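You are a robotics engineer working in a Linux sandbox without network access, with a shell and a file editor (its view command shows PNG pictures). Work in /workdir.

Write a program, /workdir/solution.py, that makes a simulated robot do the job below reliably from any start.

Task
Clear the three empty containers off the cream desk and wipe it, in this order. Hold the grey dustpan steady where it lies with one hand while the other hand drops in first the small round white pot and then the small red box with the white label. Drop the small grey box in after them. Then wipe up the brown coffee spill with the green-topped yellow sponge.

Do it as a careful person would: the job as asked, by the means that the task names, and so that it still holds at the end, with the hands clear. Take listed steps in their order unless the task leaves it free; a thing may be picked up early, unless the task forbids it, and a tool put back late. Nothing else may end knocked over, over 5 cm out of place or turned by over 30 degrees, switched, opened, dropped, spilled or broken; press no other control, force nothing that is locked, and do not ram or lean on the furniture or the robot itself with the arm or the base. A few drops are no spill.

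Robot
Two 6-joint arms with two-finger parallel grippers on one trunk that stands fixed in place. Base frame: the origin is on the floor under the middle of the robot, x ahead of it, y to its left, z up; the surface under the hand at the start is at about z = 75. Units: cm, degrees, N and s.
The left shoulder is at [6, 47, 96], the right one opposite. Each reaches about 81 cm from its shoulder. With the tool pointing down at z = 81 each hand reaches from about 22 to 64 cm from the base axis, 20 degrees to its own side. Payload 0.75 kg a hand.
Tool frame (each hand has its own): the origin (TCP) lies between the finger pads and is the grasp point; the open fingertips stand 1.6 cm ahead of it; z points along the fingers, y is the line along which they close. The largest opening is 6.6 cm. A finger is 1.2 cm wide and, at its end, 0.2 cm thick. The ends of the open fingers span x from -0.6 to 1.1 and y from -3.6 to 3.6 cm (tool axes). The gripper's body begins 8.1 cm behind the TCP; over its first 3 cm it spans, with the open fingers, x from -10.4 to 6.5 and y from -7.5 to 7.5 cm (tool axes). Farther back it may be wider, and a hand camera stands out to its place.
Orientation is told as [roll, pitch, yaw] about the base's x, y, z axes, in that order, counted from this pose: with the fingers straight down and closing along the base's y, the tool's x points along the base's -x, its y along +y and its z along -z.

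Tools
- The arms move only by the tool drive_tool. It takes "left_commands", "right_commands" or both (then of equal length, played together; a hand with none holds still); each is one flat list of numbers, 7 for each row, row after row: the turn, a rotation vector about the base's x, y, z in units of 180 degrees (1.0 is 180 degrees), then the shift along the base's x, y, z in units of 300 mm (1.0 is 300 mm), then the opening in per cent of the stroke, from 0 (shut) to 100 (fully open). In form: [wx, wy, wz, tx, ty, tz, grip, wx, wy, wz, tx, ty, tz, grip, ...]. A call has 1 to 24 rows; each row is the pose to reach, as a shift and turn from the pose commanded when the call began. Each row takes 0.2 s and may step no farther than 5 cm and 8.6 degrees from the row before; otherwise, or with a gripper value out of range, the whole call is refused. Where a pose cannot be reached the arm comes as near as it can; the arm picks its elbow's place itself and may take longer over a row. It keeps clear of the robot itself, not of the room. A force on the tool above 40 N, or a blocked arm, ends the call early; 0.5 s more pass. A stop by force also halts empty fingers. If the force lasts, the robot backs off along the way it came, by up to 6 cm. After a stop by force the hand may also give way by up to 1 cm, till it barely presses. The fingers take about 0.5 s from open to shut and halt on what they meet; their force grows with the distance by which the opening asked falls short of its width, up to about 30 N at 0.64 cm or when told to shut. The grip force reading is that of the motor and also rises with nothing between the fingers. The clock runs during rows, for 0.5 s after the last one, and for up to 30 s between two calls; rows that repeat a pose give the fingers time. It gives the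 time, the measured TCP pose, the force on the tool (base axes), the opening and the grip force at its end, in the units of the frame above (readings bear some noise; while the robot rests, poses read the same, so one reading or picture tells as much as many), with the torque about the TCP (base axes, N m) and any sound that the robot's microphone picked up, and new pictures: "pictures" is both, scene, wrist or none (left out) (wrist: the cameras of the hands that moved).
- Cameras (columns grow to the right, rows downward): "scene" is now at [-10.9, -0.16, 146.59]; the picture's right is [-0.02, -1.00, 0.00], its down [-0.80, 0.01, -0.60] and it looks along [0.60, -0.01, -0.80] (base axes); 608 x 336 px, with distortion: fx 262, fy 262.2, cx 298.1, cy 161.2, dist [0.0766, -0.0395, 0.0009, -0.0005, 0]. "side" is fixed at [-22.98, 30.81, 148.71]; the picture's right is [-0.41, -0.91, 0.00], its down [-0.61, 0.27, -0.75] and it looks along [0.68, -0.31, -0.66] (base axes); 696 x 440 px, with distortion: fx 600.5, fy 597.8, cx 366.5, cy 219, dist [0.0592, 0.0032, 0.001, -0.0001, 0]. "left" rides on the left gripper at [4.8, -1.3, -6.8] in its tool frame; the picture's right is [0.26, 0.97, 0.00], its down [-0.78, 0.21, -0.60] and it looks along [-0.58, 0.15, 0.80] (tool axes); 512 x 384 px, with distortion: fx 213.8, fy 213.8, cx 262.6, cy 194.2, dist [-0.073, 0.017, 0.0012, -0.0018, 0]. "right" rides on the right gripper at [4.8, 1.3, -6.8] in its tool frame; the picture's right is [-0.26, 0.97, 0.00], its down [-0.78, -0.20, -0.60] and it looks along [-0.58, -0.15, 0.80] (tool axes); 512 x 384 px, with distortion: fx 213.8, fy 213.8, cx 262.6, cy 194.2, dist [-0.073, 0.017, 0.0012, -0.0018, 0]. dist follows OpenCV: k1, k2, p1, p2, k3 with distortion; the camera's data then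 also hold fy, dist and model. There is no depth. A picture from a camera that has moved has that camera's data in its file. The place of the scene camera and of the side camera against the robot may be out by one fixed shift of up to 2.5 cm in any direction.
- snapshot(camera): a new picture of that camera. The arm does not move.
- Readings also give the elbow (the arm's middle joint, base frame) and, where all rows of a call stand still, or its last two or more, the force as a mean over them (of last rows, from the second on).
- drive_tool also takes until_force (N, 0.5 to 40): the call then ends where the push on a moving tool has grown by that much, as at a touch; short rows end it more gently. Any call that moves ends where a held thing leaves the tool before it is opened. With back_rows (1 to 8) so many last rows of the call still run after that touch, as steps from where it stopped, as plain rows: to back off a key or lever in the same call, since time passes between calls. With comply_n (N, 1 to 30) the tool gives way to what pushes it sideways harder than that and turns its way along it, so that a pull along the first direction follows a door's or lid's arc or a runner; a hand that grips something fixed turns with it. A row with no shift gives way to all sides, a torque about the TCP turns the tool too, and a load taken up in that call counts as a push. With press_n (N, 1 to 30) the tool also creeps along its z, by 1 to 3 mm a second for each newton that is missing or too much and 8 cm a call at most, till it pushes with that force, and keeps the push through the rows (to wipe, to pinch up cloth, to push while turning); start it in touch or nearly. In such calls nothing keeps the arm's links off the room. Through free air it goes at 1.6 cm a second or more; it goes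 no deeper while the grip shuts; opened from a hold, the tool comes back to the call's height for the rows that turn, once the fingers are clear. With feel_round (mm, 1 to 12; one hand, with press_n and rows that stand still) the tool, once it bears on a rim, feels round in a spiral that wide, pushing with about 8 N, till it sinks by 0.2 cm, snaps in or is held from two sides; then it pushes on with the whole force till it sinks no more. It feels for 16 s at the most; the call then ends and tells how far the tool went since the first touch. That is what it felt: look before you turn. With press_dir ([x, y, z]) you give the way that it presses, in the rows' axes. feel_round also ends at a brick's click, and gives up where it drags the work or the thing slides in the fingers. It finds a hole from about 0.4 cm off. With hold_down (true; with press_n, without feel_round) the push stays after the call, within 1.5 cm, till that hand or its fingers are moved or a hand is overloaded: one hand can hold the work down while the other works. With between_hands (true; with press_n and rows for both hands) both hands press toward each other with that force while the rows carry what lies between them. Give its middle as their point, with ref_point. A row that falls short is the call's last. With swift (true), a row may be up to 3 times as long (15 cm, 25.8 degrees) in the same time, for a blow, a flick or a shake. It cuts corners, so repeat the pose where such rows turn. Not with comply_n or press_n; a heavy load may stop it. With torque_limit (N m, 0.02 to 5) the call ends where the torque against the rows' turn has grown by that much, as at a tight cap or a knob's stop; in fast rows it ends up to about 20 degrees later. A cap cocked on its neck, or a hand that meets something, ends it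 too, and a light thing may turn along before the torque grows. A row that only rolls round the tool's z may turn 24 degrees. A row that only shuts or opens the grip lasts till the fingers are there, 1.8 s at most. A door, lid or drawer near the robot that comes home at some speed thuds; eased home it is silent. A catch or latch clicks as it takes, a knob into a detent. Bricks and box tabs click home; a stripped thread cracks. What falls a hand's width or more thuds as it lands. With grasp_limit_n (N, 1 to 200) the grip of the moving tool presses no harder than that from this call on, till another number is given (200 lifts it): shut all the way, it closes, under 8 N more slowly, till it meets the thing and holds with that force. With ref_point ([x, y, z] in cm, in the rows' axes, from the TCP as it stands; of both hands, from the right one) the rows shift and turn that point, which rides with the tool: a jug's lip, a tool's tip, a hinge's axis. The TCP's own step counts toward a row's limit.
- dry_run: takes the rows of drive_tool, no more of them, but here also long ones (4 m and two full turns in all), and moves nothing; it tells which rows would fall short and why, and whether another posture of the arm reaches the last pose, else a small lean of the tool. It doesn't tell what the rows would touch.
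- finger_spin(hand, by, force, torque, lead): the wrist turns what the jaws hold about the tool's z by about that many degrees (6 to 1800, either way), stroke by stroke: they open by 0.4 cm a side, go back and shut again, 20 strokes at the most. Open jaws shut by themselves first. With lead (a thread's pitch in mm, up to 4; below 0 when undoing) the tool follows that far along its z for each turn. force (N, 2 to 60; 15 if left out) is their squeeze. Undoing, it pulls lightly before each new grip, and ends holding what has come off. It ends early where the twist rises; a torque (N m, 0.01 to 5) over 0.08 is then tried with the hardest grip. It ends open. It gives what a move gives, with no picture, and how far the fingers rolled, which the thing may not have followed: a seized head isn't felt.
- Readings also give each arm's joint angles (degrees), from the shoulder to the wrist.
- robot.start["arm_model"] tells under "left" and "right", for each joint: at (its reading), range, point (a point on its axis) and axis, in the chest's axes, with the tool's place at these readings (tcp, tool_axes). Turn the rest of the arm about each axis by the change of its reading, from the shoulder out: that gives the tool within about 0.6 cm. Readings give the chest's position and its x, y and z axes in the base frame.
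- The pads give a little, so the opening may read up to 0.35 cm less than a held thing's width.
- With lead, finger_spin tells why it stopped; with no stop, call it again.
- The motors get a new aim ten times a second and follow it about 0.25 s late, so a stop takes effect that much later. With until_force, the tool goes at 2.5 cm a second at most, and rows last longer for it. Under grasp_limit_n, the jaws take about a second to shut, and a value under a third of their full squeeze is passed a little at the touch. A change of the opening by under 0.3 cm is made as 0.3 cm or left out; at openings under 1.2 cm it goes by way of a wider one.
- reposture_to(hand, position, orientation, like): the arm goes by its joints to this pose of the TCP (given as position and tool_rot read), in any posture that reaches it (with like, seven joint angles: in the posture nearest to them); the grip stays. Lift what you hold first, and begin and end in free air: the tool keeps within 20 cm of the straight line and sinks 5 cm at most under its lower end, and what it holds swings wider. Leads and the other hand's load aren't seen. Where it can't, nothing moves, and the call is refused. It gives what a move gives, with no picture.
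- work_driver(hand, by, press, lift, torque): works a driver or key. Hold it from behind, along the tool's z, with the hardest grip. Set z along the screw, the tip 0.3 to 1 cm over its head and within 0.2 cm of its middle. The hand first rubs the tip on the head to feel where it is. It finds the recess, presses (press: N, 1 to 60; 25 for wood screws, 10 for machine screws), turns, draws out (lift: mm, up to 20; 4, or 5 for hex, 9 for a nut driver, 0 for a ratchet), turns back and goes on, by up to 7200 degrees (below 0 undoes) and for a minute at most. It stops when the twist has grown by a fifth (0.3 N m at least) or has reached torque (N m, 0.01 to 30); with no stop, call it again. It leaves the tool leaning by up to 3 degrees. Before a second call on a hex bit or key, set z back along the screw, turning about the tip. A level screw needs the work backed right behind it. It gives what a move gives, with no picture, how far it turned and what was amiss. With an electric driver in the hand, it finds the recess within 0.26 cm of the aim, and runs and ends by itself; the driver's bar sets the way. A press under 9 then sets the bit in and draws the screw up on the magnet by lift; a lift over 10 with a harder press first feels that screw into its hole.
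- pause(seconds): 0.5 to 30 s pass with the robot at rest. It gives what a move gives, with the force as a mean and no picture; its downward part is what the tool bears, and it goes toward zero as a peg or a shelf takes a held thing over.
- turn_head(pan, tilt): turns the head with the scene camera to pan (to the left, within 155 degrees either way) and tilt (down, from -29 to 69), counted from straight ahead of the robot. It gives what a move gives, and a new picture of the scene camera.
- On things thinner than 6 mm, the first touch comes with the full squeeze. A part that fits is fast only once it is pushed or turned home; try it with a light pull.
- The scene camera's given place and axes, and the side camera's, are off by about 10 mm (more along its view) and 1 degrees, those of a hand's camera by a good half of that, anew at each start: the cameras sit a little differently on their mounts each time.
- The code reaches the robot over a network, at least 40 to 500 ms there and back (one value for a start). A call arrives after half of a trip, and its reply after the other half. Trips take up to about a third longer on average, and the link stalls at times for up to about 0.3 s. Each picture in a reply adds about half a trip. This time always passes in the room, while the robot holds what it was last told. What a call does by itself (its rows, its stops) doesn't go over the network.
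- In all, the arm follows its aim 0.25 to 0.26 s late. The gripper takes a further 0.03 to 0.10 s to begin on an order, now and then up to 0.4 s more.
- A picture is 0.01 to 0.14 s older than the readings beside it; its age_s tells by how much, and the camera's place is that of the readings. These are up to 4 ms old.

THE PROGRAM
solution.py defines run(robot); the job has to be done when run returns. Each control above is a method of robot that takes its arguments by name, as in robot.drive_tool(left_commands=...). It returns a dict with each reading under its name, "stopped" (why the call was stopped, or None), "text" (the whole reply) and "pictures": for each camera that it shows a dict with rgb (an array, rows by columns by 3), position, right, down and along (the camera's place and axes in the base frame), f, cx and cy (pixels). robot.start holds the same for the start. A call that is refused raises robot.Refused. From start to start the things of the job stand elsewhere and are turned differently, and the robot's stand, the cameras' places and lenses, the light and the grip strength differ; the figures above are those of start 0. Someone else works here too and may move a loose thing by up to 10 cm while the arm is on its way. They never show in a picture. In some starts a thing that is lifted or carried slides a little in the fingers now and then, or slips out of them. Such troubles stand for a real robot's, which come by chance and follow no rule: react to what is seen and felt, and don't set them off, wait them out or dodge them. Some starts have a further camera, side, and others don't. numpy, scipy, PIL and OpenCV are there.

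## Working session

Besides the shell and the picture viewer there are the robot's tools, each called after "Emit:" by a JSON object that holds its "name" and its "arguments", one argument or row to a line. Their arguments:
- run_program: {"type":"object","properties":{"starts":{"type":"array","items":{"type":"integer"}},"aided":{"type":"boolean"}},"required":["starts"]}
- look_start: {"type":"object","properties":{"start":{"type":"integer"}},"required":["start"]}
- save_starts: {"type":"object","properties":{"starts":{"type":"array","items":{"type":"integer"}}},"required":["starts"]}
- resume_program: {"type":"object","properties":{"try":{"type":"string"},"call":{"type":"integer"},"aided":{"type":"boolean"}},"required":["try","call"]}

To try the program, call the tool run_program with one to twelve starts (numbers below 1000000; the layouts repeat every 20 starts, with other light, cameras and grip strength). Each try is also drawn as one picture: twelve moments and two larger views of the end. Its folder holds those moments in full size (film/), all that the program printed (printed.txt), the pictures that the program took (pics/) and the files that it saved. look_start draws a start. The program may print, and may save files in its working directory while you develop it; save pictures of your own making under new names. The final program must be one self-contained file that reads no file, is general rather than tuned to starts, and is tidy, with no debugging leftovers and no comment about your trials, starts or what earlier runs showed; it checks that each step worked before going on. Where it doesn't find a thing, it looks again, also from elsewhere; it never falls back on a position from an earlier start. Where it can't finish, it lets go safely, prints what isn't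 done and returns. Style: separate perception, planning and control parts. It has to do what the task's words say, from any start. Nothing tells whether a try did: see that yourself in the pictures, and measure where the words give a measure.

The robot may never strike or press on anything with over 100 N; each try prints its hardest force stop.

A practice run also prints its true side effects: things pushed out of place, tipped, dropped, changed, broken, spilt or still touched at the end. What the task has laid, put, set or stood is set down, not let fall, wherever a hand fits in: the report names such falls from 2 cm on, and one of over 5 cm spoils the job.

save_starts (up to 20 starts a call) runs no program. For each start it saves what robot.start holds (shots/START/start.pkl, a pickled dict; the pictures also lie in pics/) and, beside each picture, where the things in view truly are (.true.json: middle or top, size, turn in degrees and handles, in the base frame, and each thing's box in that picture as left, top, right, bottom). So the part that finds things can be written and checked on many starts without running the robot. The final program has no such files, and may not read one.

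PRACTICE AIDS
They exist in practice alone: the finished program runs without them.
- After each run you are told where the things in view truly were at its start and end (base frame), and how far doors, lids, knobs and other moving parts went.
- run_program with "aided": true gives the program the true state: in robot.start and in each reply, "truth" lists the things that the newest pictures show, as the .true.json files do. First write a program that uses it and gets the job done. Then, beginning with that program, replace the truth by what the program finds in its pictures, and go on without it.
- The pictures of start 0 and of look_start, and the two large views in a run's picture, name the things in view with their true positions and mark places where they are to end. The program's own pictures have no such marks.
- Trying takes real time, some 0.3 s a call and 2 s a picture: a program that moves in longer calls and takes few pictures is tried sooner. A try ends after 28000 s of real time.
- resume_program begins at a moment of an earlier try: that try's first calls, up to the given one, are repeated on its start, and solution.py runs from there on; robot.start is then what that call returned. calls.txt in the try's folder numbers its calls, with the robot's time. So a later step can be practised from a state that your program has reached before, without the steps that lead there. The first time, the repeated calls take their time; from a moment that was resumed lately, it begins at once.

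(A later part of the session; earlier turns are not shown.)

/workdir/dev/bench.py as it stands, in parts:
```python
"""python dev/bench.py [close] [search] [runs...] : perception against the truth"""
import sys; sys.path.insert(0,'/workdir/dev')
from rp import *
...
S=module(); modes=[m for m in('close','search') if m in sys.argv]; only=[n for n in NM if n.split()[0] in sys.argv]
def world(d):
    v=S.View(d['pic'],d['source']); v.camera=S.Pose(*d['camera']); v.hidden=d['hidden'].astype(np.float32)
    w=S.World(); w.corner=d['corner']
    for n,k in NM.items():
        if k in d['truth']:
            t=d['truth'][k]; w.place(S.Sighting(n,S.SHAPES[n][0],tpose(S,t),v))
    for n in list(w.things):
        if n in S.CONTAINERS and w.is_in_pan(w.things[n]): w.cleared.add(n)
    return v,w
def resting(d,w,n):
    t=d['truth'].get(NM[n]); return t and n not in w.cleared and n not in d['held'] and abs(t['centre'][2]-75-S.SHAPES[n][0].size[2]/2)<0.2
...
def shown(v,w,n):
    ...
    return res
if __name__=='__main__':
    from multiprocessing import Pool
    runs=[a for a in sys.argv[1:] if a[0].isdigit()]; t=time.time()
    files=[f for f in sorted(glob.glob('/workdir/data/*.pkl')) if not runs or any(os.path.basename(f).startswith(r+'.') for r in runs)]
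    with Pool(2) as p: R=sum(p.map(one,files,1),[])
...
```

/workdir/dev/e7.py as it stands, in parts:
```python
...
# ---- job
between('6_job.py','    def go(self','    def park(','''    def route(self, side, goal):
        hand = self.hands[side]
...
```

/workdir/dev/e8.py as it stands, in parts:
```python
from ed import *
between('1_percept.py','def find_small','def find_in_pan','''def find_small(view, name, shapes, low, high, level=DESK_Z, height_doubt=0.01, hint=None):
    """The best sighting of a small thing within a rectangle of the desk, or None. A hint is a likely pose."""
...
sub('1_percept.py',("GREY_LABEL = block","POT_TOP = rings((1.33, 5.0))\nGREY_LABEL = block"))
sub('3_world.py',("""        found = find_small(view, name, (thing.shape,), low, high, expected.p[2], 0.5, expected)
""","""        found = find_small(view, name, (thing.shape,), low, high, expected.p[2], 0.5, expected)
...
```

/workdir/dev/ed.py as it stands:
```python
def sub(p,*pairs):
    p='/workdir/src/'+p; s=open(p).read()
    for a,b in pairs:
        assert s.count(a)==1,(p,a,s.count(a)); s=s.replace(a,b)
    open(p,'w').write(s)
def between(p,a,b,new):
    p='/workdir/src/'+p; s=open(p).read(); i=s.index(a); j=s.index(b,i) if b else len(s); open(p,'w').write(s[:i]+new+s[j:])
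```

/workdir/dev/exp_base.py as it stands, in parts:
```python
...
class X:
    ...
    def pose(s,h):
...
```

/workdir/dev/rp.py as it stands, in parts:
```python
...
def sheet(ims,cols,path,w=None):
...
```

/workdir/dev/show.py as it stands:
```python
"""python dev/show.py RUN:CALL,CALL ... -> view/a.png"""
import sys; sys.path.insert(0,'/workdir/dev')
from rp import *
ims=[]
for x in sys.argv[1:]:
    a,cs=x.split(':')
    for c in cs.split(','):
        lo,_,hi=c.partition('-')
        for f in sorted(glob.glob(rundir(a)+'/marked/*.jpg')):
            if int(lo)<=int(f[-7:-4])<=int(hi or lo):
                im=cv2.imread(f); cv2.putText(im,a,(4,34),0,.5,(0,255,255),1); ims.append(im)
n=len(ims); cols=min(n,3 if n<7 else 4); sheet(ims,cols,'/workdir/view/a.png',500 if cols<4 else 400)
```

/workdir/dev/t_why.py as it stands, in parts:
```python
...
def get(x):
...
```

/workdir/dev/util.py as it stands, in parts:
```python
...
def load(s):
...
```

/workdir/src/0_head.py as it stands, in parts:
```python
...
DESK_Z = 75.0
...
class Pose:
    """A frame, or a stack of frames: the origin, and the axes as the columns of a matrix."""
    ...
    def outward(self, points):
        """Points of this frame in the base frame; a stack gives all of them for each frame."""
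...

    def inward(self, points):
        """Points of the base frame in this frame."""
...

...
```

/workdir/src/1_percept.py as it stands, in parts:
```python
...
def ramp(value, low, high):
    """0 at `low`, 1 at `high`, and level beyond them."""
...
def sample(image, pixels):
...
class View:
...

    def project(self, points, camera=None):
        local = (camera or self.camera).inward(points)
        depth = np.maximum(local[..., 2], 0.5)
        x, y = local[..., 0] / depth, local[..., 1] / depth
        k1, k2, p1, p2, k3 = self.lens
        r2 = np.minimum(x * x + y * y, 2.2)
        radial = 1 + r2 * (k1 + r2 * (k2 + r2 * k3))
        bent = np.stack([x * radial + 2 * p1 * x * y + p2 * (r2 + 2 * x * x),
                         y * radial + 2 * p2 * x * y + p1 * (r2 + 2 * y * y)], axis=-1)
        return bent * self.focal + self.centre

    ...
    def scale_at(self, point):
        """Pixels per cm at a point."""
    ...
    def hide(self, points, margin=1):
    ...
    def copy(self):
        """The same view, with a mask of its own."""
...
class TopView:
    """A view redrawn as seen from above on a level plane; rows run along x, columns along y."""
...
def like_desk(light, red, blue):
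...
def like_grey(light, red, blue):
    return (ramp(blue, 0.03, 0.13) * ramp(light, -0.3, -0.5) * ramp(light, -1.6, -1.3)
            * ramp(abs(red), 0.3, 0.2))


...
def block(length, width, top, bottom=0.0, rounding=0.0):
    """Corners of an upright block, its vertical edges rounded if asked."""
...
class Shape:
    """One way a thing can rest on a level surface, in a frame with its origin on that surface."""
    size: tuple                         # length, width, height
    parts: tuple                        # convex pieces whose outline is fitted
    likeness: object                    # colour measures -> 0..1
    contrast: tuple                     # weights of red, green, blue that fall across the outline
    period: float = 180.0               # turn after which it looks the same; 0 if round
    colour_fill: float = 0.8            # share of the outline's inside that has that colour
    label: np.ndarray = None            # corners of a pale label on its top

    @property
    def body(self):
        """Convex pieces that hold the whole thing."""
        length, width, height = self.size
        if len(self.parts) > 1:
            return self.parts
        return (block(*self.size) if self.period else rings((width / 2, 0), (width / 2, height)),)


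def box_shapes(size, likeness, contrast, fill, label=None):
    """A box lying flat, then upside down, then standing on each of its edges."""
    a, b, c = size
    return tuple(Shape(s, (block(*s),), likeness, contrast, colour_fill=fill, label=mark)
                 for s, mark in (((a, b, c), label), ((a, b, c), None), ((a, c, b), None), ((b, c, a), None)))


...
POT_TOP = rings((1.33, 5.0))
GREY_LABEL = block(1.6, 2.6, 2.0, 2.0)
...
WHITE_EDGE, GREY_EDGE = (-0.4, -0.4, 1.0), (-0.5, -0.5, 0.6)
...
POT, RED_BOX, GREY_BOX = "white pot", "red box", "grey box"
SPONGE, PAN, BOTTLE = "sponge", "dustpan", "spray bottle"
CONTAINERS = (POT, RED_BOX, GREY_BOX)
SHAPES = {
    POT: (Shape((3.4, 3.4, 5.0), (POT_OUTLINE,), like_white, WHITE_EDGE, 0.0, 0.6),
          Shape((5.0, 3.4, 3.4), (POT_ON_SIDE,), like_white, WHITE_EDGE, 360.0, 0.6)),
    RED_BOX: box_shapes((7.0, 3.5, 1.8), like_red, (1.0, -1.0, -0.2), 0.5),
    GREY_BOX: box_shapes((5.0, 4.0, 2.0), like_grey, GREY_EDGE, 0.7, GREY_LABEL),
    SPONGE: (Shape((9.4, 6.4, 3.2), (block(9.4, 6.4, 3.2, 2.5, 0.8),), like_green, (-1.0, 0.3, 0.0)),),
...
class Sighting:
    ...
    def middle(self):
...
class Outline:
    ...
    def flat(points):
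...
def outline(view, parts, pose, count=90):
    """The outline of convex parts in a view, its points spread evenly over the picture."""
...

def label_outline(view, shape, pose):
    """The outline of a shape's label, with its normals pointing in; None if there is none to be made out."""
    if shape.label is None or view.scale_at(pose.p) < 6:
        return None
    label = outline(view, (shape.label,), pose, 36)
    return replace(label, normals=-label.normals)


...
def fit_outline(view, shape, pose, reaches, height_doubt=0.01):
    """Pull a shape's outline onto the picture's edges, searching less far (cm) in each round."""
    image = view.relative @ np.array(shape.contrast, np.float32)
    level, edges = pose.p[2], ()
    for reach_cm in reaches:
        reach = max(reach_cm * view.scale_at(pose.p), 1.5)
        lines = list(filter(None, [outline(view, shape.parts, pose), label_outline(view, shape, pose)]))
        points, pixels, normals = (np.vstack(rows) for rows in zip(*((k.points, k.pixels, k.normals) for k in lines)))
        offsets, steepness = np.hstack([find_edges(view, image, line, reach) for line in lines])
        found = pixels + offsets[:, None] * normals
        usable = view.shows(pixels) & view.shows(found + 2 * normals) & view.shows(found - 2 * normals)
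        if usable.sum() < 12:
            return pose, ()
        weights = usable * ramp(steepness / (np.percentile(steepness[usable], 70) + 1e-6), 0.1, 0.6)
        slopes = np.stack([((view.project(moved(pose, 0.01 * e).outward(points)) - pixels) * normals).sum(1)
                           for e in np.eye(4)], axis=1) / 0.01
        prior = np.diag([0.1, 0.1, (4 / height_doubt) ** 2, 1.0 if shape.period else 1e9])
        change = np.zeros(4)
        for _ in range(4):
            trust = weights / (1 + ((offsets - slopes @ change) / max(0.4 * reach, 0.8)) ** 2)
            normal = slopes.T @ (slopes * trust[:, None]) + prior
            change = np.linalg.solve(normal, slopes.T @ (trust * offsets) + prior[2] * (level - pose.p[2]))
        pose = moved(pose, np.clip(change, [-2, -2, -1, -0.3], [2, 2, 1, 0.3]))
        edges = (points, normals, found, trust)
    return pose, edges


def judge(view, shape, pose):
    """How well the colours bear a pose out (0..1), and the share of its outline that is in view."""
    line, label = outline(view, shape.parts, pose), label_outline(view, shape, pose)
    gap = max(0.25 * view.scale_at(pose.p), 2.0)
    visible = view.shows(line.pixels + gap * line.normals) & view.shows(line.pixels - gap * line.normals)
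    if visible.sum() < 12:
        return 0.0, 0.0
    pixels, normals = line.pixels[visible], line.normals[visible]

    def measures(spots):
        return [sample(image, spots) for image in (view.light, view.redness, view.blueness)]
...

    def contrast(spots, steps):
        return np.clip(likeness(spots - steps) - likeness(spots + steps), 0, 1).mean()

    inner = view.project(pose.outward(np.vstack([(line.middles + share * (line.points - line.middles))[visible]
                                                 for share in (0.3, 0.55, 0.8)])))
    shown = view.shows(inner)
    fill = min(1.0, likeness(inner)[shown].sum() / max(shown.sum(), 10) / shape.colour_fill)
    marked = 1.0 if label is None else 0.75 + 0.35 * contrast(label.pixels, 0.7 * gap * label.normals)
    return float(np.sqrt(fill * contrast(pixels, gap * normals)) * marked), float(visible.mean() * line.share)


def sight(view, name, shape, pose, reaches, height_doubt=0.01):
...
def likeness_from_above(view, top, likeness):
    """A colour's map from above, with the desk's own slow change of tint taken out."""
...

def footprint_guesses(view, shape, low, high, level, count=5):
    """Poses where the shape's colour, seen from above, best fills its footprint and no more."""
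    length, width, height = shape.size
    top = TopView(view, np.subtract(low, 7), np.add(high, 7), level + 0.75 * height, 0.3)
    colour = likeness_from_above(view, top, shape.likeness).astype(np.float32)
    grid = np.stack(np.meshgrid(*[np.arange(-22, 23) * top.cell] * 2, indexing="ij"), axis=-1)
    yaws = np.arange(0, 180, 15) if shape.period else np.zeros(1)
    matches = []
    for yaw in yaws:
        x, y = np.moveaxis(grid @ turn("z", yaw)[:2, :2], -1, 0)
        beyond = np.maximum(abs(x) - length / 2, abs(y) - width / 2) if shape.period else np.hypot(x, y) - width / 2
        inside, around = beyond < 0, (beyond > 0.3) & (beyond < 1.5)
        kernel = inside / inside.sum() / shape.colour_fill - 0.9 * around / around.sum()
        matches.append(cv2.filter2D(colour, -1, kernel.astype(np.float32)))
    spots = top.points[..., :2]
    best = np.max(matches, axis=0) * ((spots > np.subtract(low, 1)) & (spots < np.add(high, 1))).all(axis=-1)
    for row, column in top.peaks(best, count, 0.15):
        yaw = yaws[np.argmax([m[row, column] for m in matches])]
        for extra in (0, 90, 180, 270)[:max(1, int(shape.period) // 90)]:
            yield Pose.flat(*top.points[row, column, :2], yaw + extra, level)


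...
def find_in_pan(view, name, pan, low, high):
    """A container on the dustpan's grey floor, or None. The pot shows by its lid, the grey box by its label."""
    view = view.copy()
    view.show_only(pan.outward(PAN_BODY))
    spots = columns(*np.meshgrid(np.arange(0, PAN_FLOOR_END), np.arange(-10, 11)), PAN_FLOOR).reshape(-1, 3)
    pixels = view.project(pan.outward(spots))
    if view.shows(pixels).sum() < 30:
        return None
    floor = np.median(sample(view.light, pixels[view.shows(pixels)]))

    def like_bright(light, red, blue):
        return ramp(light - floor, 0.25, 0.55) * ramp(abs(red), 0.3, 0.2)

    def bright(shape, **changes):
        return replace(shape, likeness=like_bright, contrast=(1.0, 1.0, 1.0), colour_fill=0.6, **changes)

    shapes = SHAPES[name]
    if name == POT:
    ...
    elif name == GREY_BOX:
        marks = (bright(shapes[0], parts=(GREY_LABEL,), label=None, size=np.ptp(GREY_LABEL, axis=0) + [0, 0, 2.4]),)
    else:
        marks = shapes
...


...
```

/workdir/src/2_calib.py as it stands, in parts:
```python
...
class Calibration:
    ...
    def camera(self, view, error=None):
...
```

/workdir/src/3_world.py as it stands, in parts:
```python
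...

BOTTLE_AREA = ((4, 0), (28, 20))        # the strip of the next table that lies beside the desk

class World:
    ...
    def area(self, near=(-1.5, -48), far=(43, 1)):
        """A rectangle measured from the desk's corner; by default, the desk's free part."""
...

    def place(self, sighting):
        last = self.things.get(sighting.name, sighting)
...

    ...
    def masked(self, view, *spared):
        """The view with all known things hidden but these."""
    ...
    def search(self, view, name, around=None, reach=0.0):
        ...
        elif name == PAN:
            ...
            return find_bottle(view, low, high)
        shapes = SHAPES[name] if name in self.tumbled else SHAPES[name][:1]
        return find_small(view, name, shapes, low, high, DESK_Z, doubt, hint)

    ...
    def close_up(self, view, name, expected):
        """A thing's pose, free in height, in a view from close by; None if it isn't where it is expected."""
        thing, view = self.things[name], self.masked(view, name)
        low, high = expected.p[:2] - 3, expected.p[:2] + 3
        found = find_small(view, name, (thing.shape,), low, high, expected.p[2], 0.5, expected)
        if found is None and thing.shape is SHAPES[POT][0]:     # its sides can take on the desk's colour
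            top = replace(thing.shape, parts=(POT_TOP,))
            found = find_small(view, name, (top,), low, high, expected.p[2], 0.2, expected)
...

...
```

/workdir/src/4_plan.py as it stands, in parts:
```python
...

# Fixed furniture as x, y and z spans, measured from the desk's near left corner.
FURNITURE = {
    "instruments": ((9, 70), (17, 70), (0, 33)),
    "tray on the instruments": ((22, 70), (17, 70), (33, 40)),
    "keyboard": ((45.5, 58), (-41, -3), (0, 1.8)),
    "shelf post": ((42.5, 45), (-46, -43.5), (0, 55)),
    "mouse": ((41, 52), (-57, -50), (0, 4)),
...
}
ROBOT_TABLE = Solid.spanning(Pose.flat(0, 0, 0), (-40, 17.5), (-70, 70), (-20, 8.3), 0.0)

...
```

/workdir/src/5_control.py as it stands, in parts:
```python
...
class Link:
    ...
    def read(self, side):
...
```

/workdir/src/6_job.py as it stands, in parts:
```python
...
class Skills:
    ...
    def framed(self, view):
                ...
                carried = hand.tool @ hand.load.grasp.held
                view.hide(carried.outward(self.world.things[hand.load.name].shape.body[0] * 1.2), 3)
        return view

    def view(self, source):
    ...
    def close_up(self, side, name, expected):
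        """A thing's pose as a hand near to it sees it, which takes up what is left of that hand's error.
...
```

```bash
cd /workdir && export OMP_NUM_THREADS=1 OPENBLAS_NUM_THREADS=1; grep -n "place.*grey" runs/015_start33/trace.txt runs/015_start28/trace.txt | cut -c1-120 | head -14; python - <<'EOF'
import sys; sys.path.insert(0,'dev')
from t_why import *
for x in ('15.33/5','15.28/122'):
    try: d=get(x); print(x,d['corner'],d['truth']['washer box']['centre'],d['truth'].get('keyboard'))
    except Exception as e: print(x,e)
EOF
python dev/show.py 15.33:5,9 15.28:122-128
```

```text
runs/015_start33/trace.txt:9:[5] place scene grey  e+7.7,-5.8,-0.0,+66 s0.50 c1.00  
runs/015_start28/trace.txt:141:[134] place right grey  e+26.9,+25.7,+0.2,+0 s0.49 c1.00 (4.0, 2.0, 5.0) 
runs/015_start28/trace.txt:143:[135] place scene grey  e+32.4,+15.3,-0.0,-85 s0.66 c1.00 (5.0, 2.0, 4.0) 
15.33/5 [21.625 25.625] [57.4, 10.1, 76.0] None
15.28/122 list index out of range
```

View /workdir/view/a.png

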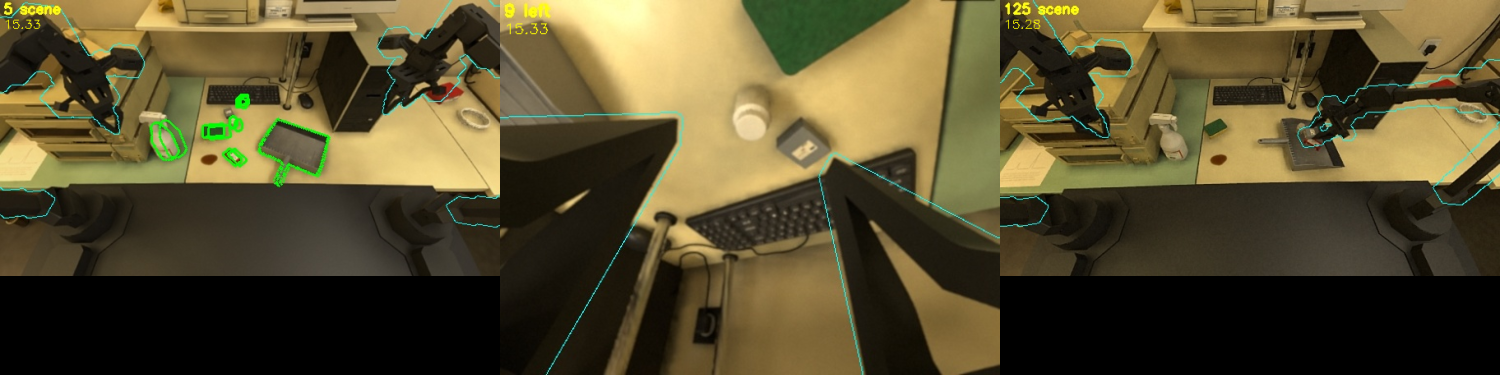

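```bash
cd /workdir && export OMP_NUM_THREADS=1 OPENBLAS_NUM_THREADS=1; python dev/bench.py close search 2>&1 | tail -16; cp -r src /tmp/src_before_percept; cat > /tmp/e4.py <<'EOF'
import sys; sys.path.insert(0,'/workdir/dev')
from ed import *
s=open('/workdir/src/4_plan.py').read(); i=s.index('# Fixed furniture as'); j=s.index('ROBOT_TABLE =')
furn=s[i:j]; open('/workdir/src/4_plan.py','w').write(s[:i]+s[j:])
sub('3_world.py',
('''BOTTLE_AREA = (''',furn+'''BOTTLE_AREA = ('''),
('''    def place(self, sighting):''','''    def balance(self, view):
        """Measure a view's colours against the part of the desk that is known to be bare."""
        if self.corner is not None:
            spots = TopView(self.masked(view), *self.area((1, -47), (42, -1)), DESK_Z, 1.5)
            view.balance(spots.pixels[spots.seen])

    def place(self, sighting):'''),
('''        shapes = SHAPES[name] if name in self.tumbled else SHAPES[name][:1]
''','''        view = view.copy()
        for clutter in ("keyboard", "mouse"):
            view.hide(np.array(list(itertools.product(*FURNITURE[clutter]))) + np.r_[self.corner, DESK_Z])
        shapes = SHAPES[name] if name in self.tumbled else SHAPES[name][:1]
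'''),
('''        thing, view = self.things[name], self.masked(view, name)
''','''        distances = {other: np.linalg.norm(thing.pose.p - view.camera.p) for other, thing in self.things.items()}
        behind = [other for other in (SPONGE, RED_BOX) if distances.get(other, 0.0) > distances[name]]
        thing, view = self.things[name], self.masked(view, name, *behind)
'''))
sub('1_percept.py',
('''    def project(self, points, camera=None):''','''    def balance(self, pixels):
        """Take the colour at these pixels for the desk's own, if enough of them look like it."""
        measures = np.array([sample(image, pixels) for image in (self.light, self.redness, self.blueness)])
        bare = like_desk(*measures) > 0.5
        if bare.sum() > 20:
            light, red, blue = np.median(measures[:, bare], axis=1)
            self.light, self.redness, self.blueness = self.light - light, self.redness - red, self.blueness - blue

    def project(self, points, camera=None):'''),
('''ramp(light, -0.3, -0.5) * ramp(light, -1.6, -1.3)''','''ramp(light, -0.2, -0.4) * ramp(light, -1.45, -1.2)'''),
('level, count=5):','level, count=7):'))
sub('6_job.py',
('''                view.hide(carried.outward(self.world.things[hand.load.name].shape.body[0] * 1.2), 3)
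''','''                view.hide(carried.outward(self.world.things[hand.load.name].shape.body[0] * 1.2), 3)
        self.world.balance(view)
'''))
EOF
python /tmp/e4.py; python - <<'EOF'
s=open('/workdir/dev/bench.py').read()
s=s.replace("    return v,w\n","    w.balance(v)\n    return v,w\n"); open('/workdir/dev/bench.py','w').write(s)
EOF
```

```text
close   grey box   {'ok': 96, 'none': 9, 'WRONG': 3} err 0.43 1.09
close   red box    {'ok': 117, 'none': 0, 'WRONG': 0} err 0.45 0.94
close   sponge     {'ok': 72, 'none': 3, 'WRONG': 0} err 0.37 0.82
close   white pot  {'ok': 110, 'none': 3, 'WRONG': 4} err 0.44 0.99
s_hand  dustpan    {'ok': 28, 'none': 29, 'WRONG': 1} err 0.37 1.36
s_hand  grey box   {'ok': 104, 'none': 8, 'WRONG': 3} err 0.50 1.61
s_hand  red box    {'ok': 64, 'none': 0, 'WRONG': 1} err 0.41 0.94
s_hand  sponge     {'ok': 61, 'none': 2, 'WRONG': 0} err 0.43 1.00
s_hand  white pot  {'ok': 81, 'none': 2, 'WRONG': 0} err 0.42 1.71
s_scene dustpan    {'ok': 137, 'none': 6, 'WRONG': 6} err 0.30 0.81
s_scene grey box   {'ok': 53, 'none': 12, 'WRONG': 4} err 0.47 0.84
s_scene red box    {'ok': 100, 'none': 0, 'WRONG': 2} err 0.37 1.11
s_scene sponge     {'ok': 121, 'none': 0, 'WRONG': 0} err 0.39 0.83
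s_scene white pot  {'ok': 55, 'none': 0, 'WRONG': 0} err 0.30 0.72
98 bad 86 s
```

```bash
cd /workdir && export OMP_NUM_THREADS=1 OPENBLAS_NUM_THREADS=1; python dev/bench.py close search 2>&1 | tail -16
```

```text
close   grey box   {'ok': 105, 'none': 0, 'WRONG': 3} err 0.44 1.09
close   red box    {'ok': 117, 'none': 0, 'WRONG': 0} err 0.45 0.94
close   sponge     {'ok': 72, 'none': 3, 'WRONG': 0} err 0.37 0.82
close   white pot  {'ok': 111, 'none': 3, 'WRONG': 3} err 0.44 0.99
s_hand  dustpan    {'ok': 28, 'none': 29, 'WRONG': 1} err 0.37 1.36
s_hand  grey box   {'ok': 112, 'none': 0, 'WRONG': 3} err 0.51 1.45
s_hand  red box    {'ok': 64, 'none': 0, 'WRONG': 1} err 0.41 0.94
s_hand  sponge     {'ok': 61, 'none': 2, 'WRONG': 0} err 0.43 1.00
s_hand  white pot  {'ok': 81, 'none': 2, 'WRONG': 0} err 0.42 1.71
s_scene dustpan    {'ok': 145, 'none': 1, 'WRONG': 3} err 0.28 0.81
s_scene grey box   {'ok': 57, 'none': 0, 'WRONG': 12} err 0.48 0.84
s_scene red box    {'ok': 98, 'none': 3, 'WRONG': 1} err 0.37 0.99
s_scene sponge     {'ok': 121, 'none': 0, 'WRONG': 0} err 0.39 0.83
s_scene white pot  {'ok': 55, 'none': 0, 'WRONG': 0} err 0.30 0.72
70 bad 86 s
```

View /workdir/view/bad.png

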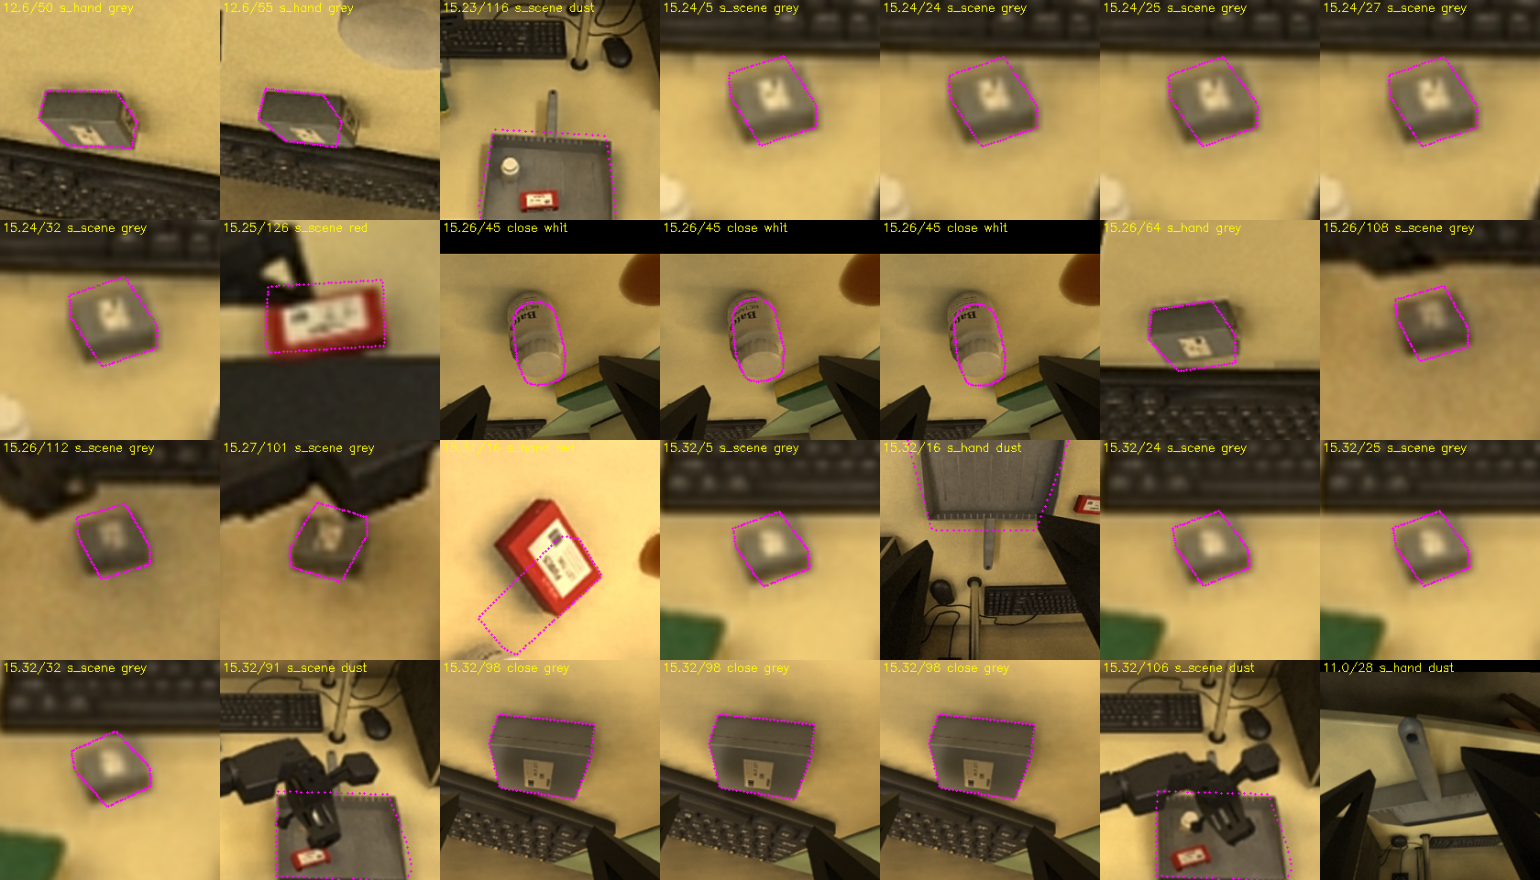

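```bash
cd /workdir && export OMP_NUM_THREADS=1 OPENBLAS_NUM_THREADS=1; cat > dev/t_pot2.py <<'EOF'
import sys; sys.path.insert(0,'/workdir/dev')
from bench import *
def one(f):
    R=[]; rng=np.random.default_rng(0)
    for d in pickle.load(open(f,'rb')):
        if d['corner'] is None or d['source']=='scene': continue
        v,w=world(d); n=S.POT
        if not resting(d,w,n): continue
        th=w.things[n]; loc=v.camera.inward(th.middle)
        if not(np.linalg.norm(loc)<22 and loc[2]>0.88*np.linalg.norm(loc) and shown(v,w,n)>0.7): continue
        ps=[]
        for k in range(4):
            e=rng.normal(0,.45,2); ps.append(w.close_up(v,n,S.Pose.flat(*th.pose.p[:2]+e,0)))
        u=v.project(th.middle[None])[0]; r=v.scale_at(th.middle)*4; f_=200/(2*r); im=d['pic']['rgb'][:,:,::-1].astype(np.float32); im=(im*200/np.percentile(im,90)).clip(0,255).astype(np.uint8)
        im=cv2.warpAffine(im,np.array([[f_,0,100-f_*u[0]],[0,f_,100-f_*u[1]]]),(200,200),flags=cv2.INTER_CUBIC)
        for p in ps[:2]:
            if p is not None:
                for part in (th.shape.parts,(S.POT_TOP,)):
                    for q in S.outline(v,part,p,30).pixels: cv2.circle(im,tuple(((q-u)*f_+100).clip(-999,999).astype(int).tolist()),1,(255,0,255),-1)
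        P=np.array([p.p-th.pose.p for p in ps if p is not None]).reshape(-1,3)
        cv2.putText(im,f"{d['run']}/{d['call']} {len(P)} {np.ptp(P,axis=0).max() if len(P) else 9:.1f}",(2,12),0,.45,(255,0,0),1)
        if len(P): cv2.putText(im,str(P.mean(0).round(1)),(2,194),0,.45,(255,0,0),1)
        R.append(im)
    return R
if __name__=='__main__':
    from multiprocessing import Pool
    with Pool(2) as p: R=sum(p.map(one,sorted(glob.glob('/workdir/data/*.pkl')),1),[])
    print(len(R)); sheet(R[-40:],8,'/workdir/view/a.png',200)
EOF
python dev/t_pot2.py
```

```text
29
```

View /workdir/view/a.png

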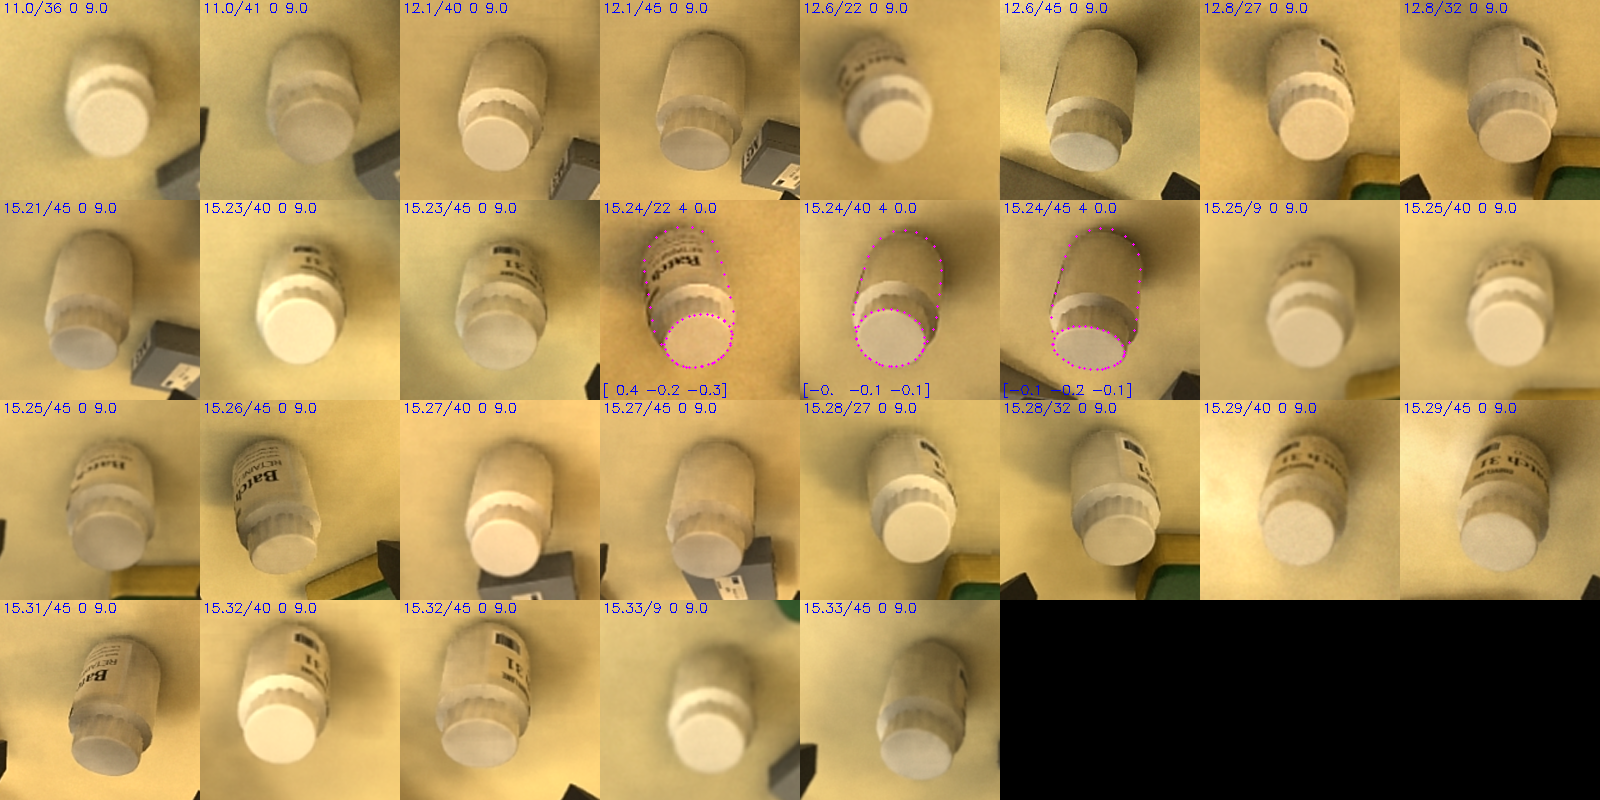

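```bash
cd /workdir && export OMP_NUM_THREADS=1 OPENBLAS_NUM_THREADS=1; sed -i 's/th.pose.p\[:2\]+e,0)/th.pose.p[:2]+e,th.pose.yaw)/' dev/t_pot2.py; cat > /tmp/e5.py <<'EOF'
import sys; sys.path.insert(0,'/workdir/dev')
from ed import *
sub('1_percept.py',
('''    label: np.ndarray = None            # corners of a pale label on its top
''','''    mark: np.ndarray = None             # rim of a label or lid on its top
    mark_colour: float = -1.0           # 1 if the mark has more of the thing's colour than the rest, else -1
'''),
('''    return tuple(Shape(s, (block(*s),), likeness, contrast, colour_fill=fill, label=mark)''','''    return tuple(Shape(s, (block(*s),), likeness, contrast, colour_fill=fill, mark=mark)'''),
('like_white, WHITE_EDGE, 0.0, 0.6),\n          Shape((5.0','like_white, WHITE_EDGE, 0.0, 0.6, POT_TOP, 1.0),\n          Shape((5.0'),
('''def label_outline(view, shape, pose):
    """The outline of a shape's label, with its normals pointing in; None if there is none to be made out."""
    if shape.label is None or view.scale_at(pose.p) < 6:
        return None
    label = outline(view, (shape.label,), pose, 36)
    return replace(label, normals=-label.normals)''','''def mark_outline(view, shape, pose):
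    """The outline of a shape's mark, its normals pointing to where the colour fades; None if it can't be made out."""
    if shape.mark is None or view.scale_at(pose.p) < 6:
        return None
    mark = outline(view, (shape.mark,), pose, 36 if shape.period else 72)
    return replace(mark, normals=shape.mark_colour * mark.normals)'''),
('outline(view, shape.parts, pose), label_outline(view, shape, pose)]))','outline(view, shape.parts, pose), mark_outline(view, shape, pose)]))'),
('line, label = outline(view, shape.parts, pose), label_outline(view, shape, pose)','line, mark = outline(view, shape.parts, pose), mark_outline(view, shape, pose)'),
('marked = 1.0 if label is None else 0.75 + 0.35 * contrast(label.pixels, 0.7 * gap * label.normals)','marked = 1.0 if mark is None else 0.75 + 0.35 * contrast(mark.pixels, 0.7 * gap * mark.normals)'),
('''contrast=(1.0, 1.0, 1.0), colour_fill=0.6, **changes)''','''contrast=(1.0, 1.0, 1.0), colour_fill=0.6, mark=None, **changes)'''),
('parts=(GREY_LABEL,), label=None, size','parts=(GREY_LABEL,), size'))
sub('3_world.py',
('top = replace(thing.shape, parts=(POT_TOP,))','top = replace(thing.shape, parts=(POT_TOP,), mark=None)'))
EOF
python /tmp/e5.py; python dev/t_pot2.py
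```

```text
29
```

View /workdir/view/a.png

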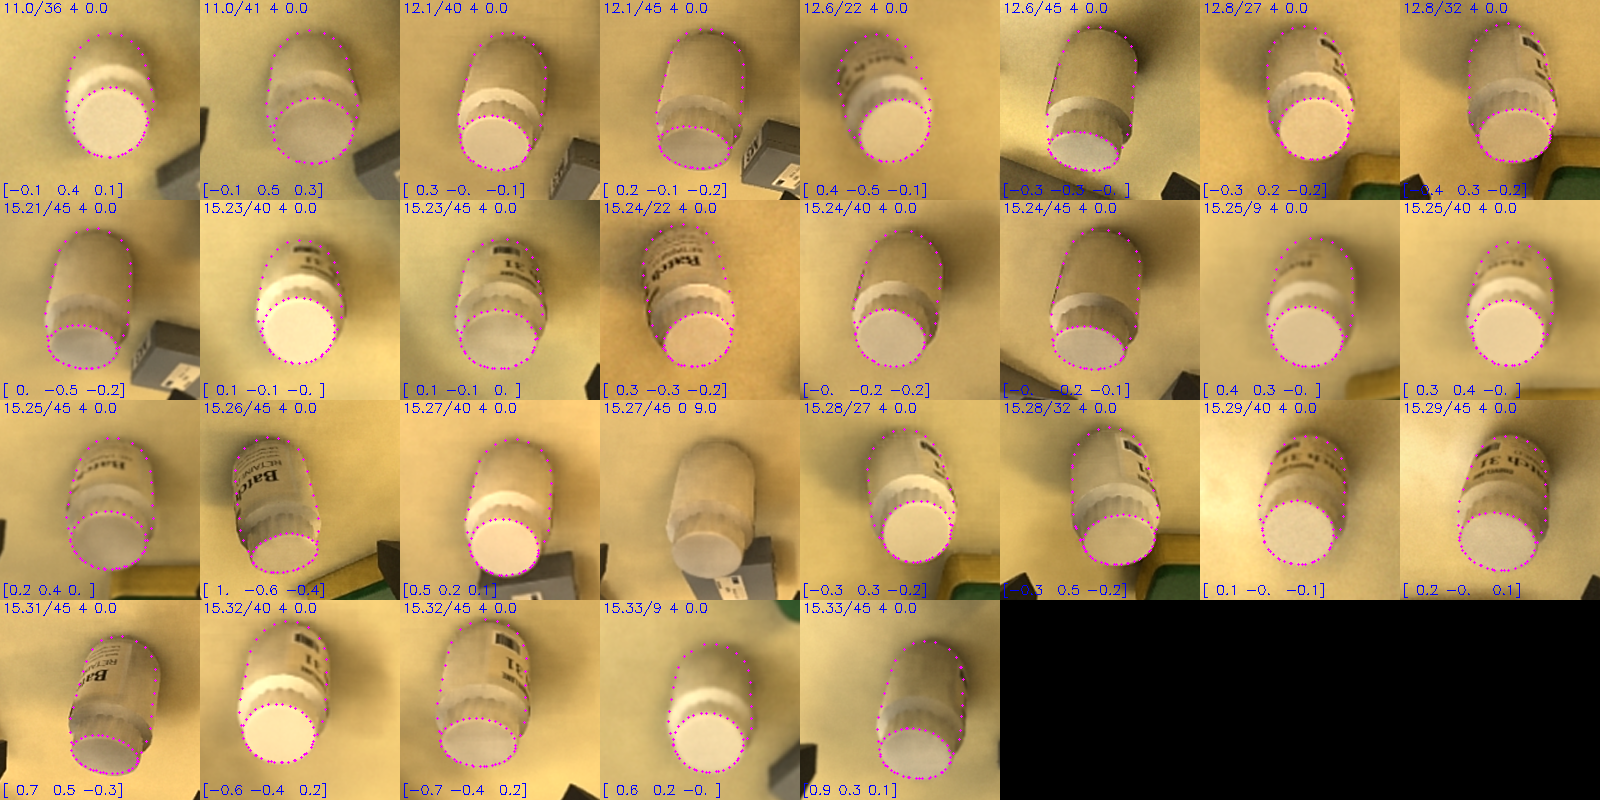

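```bash
cd /workdir && export OMP_NUM_THREADS=1 OPENBLAS_NUM_THREADS=1; cat > /tmp/e6.py <<'EOF'
import sys; sys.path.insert(0,'/workdir/dev')
from ed import *
sub('3_world.py',
('for other in (SPONGE, RED_BOX) if distances.get','for other in (SPONGE, *CONTAINERS) if distances.get'))
EOF
python /tmp/e6.py; python dev/bench.py close search white grey red 2>&1 | tail -10; python dev/t_why.py 15.31/16:r 15.25/78:r; python - <<'EOF'
import sys; sys.path.insert(0,'dev')
from t_why import *
d=get('15.31/16'); v,w=world(d); th=w.things[S.RED_BOX]; m=w.masked(v,S.RED_BOX); print(th.pose.p,th.pose.yaw)
for g in S.footprint_guesses(m,th.shape,*w.area(),75): print(g.p.round(1),round(g.yaw))
EOF
```

```text
close   grey box   {'ok': 105, 'none': 0, 'WRONG': 3} err 0.44 1.09
close   red box    {'ok': 117, 'none': 0, 'WRONG': 0} err 0.45 0.94
close   white pot  {'ok': 117, 'none': 0, 'WRONG': 0} err 0.44 1.20
s_hand  grey box   {'ok': 112, 'none': 0, 'WRONG': 3} err 0.51 1.45
s_hand  red box    {'ok': 64, 'none': 0, 'WRONG': 1} err 0.41 0.94
s_hand  white pot  {'ok': 82, 'none': 1, 'WRONG': 0} err 0.39 1.19
s_scene grey box   {'ok': 57, 'none': 0, 'WRONG': 12} err 0.48 0.84
s_scene red box    {'ok': 98, 'none': 3, 'WRONG': 1} err 0.37 0.99
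s_scene white pot  {'ok': 55, 'none': 0, 'WRONG': 0} err 0.30 0.72
24 bad 62 s
15.31/16 red box s0.98 c1.00 [ 0.6  0.2 -0.1] guess 1.6 2 
   in -0.89/-0.62/0.10 -0.11/0.90/0.94 0.04/0.13/0.24  out -0.25/0.02/0.06 -0.02/-0.01/-0.00 0.00/0.03/0.04
15.25/78 red box s0.56 c0.82 [ 0.9  0.3 -0. ] guess 0.5 2 
   in -0.71/-0.32/-0.16 0.15/0.32/0.47 0.08/0.17/0.21  out -1.51/-1.30/0.01 -0.05/-0.02/0.00 0.02/0.08/0.28
[38.3 10.7 75. ] -128.0
[39.3  9.5 75. ] 30
[39.3  9.5 75. ] 120
```

```bash
cd /workdir && export OMP_NUM_THREADS=1 OPENBLAS_NUM_THREADS=1; cat > /tmp/e7.py <<'EOF'
import sys; sys.path.insert(0,'/workdir/dev')
from ed import *
sub('1_percept.py',
('''    colour = likeness_from_above(view, top, shape.likeness).astype(np.float32)
''','''    colour = likeness_from_above(view, top, shape.likeness).astype(np.float32)
    colour = cv2.morphologyEx(colour, cv2.MORPH_CLOSE, cv2.getStructuringElement(cv2.MORPH_ELLIPSE, (11, 11)))
'''),
('inside / inside.sum() / shape.colour_fill - 0.9','1.3 * inside / inside.sum() - 0.9'),
('''    """Poses where the shape's colour, seen from above, best fills its footprint and no more."""''','''    """Poses where the shape's colour, seen from above with labels filled in, best fills its footprint and no more."""'''))
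EOF
python /tmp/e7.py; python dev/bench.py close search white grey red sponge 2>&1 | tail -13
```

```text
close   grey box   {'ok': 105, 'none': 0, 'WRONG': 3} err 0.44 1.08
close   red box    {'ok': 117, 'none': 0, 'WRONG': 0} err 0.45 0.94
close   sponge     {'ok': 72, 'none': 3, 'WRONG': 0} err 0.37 0.82
close   white pot  {'ok': 117, 'none': 0, 'WRONG': 0} err 0.44 1.20
s_hand  grey box   {'ok': 112, 'none': 0, 'WRONG': 3} err 0.51 1.47
s_hand  red box    {'ok': 65, 'none': 0, 'WRONG': 0} err 0.41 0.94
s_hand  sponge     {'ok': 61, 'none': 2, 'WRONG': 0} err 0.43 1.00
s_hand  white pot  {'ok': 82, 'none': 1, 'WRONG': 0} err 0.39 1.19
s_scene grey box   {'ok': 57, 'none': 0, 'WRONG': 12} err 0.48 0.84
s_scene red box    {'ok': 98, 'none': 3, 'WRONG': 1} err 0.37 0.99
s_scene sponge     {'ok': 121, 'none': 0, 'WRONG': 0} err 0.39 0.83
s_scene white pot  {'ok': 55, 'none': 0, 'WRONG': 0} err 0.30 0.72
28 bad 73 s
```

View /workdir/view/bad.png

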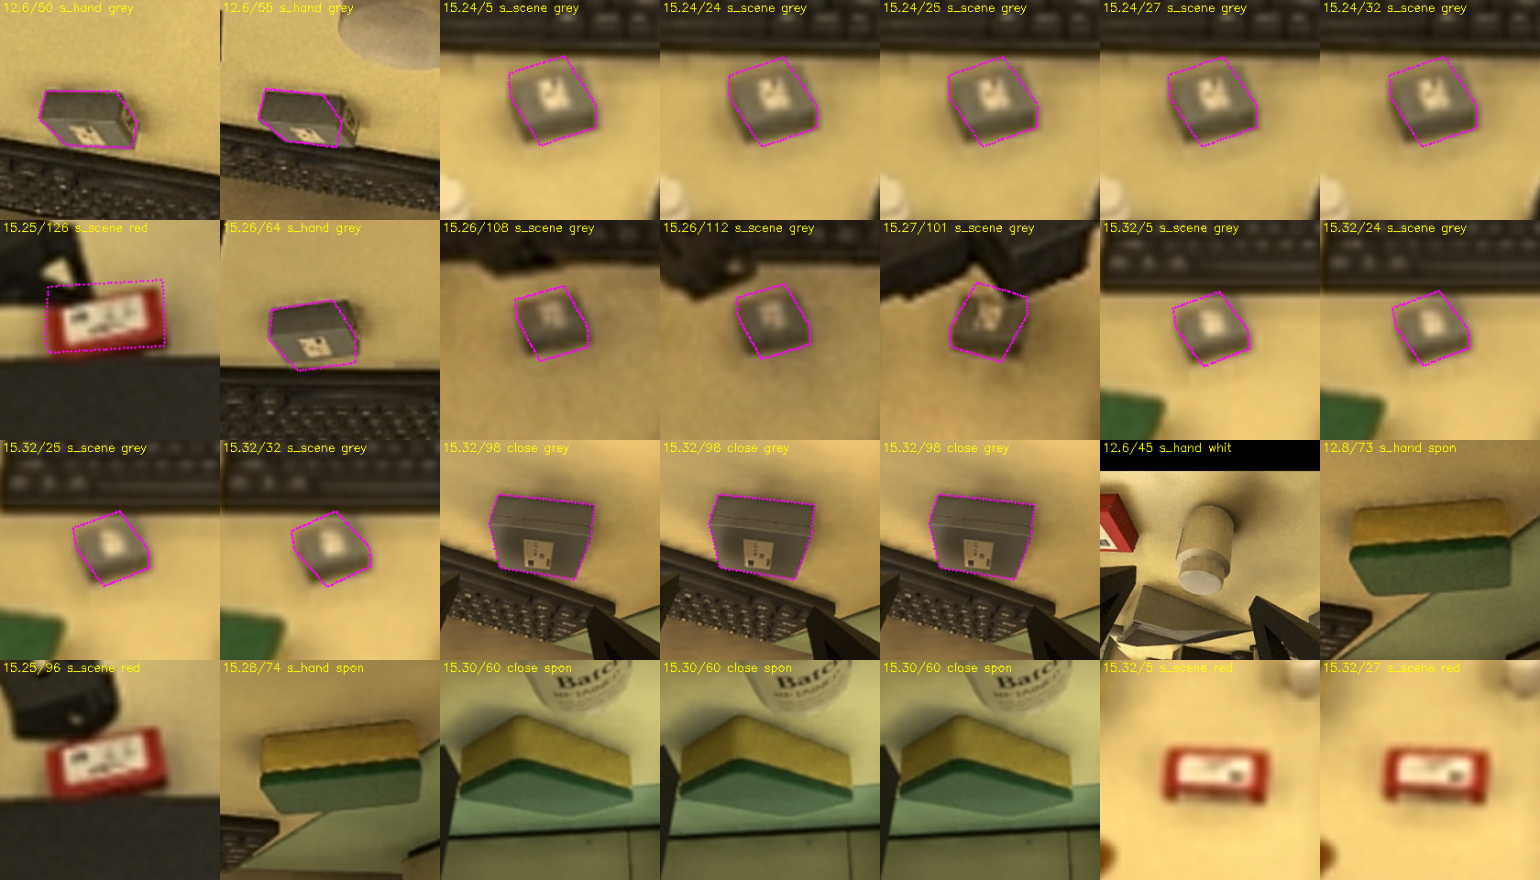

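```bash
cd /workdir && export OMP_NUM_THREADS=1 OPENBLAS_NUM_THREADS=1; python dev/t_why.py 15.32/5:r 15.32/27:r 15.32/24:r 15.25/96:r 15.24/5:g 15.32/5:g; python - <<'EOF'
import sys; sys.path.insert(0,'dev')
from t_why import *
for f in sorted(glob.glob('data/*.pkl')):
    d=pickle.load(open(f,'rb')); d=[x for x in d if x['source']=='scene' and x['corner'] is not None][0]; v,w=world(d); o=d['run']
    for n in (S.RED_BOX,S.GREY_BOX):
        th=w.things[n]; m=w.masked(v,n)
        for dy in (0,90)[:1+(n==S.GREY_BOX)]:
            s=S.sight(m,n,th.shape,S.Pose.flat(*th.pose.p[:2],th.pose.yaw+dy),(0.9,0.6,0.4,0.2)); o+=f'  {n[:3]}{dy} {s.score:.2f}'
    print(o)
EOF
```

```text
15.32/5 red box s0.44 c1.00 [-0.2 -0.4 -0. ] guess 1.1 14 
   in -0.55/-0.29/-0.23 0.24/0.31/0.37 0.02/0.07/0.16  out 0.04/0.06/0.09 -0.01/-0.00/-0.00 -0.00/0.00/0.01
15.32/27 red box s0.45 c1.00 [-0.2 -0.4 -0. ] guess 1.1 14 
   in -0.55/-0.28/-0.21 0.24/0.32/0.38 0.03/0.07/0.15  out 0.05/0.08/0.10 -0.01/-0.01/-0.00 0.00/0.01/0.01
15.32/24 red box s0.45 c1.00 [-0.2 -0.4 -0. ] guess 1.1 14 
   in -0.55/-0.29/-0.22 0.23/0.32/0.38 0.02/0.06/0.16  out 0.04/0.06/0.09 -0.01/-0.01/-0.00 -0.00/0.00/0.01
15.25/96 red box s0.38 c0.78 [ 1.3  0.3 -0. ] guess 0.5 2 
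   in -0.75/-0.18/-0.06 0.08/0.20/0.39 0.04/0.17/0.23  out -1.32/-1.21/0.03 -0.06/-0.02/-0.01 0.03/0.06/0.27
15.24/5 grey box s0.84 c1.00 [ 0.4 -0.2 -0. ] guess 0.4 14 
   in -0.73/-0.51/-0.44 -0.05/-0.05/-0.03 0.13/0.20/0.22  out -1.32/-0.05/0.02 -0.00/0.00/0.01 -0.01/0.01/0.10
15.32/5 grey box s0.80 c1.00 [-0.2 -0.3 -0. ] guess 0.3 6 
   in -0.74/-0.56/-0.48 -0.04/-0.03/0.00 0.09/0.17/0.19  out -1.40/-0.06/0.01 -0.00/0.00/0.01 -0.01/-0.00/0.17
11.0  red0 0.83  gre0 0.83  gre90 0.77
12.1  red0 0.63  gre0 0.70  gre90 0.59
12.3  red0 0.52  gre0 0.90  gre90 0.85
12.6  red0 0.73  gre0 0.85  gre90 0.80
12.8  red0 0.75  gre0 0.78  gre90 0.66
15.21  red0 0.64  gre0 0.81  gre90 0.65
15.23  red0 0.81  gre0 0.91  gre90 0.86
15.24  red0 0.69  gre0 0.84  gre90 0.86
15.25  red0 0.75  gre0 0.81  gre90 0.74
15.26  red0 0.67  gre0 0.81  gre90 0.72
15.27  red0 0.69  gre0 0.75  gre90 0.68
15.28  red0 0.77  gre0 0.76  gre90 0.78
15.29  red0 0.61  gre0 0.76  gre90 0.70
15.30  red0 0.66  gre0 0.85  gre90 0.67
15.31  red0 0.48  gre0 0.89  gre90 0.83
15.32  red0 0.44  gre0 0.80  gre90 0.86
15.33  red0 0.73  gre0 0.80  gre90 0.73
```

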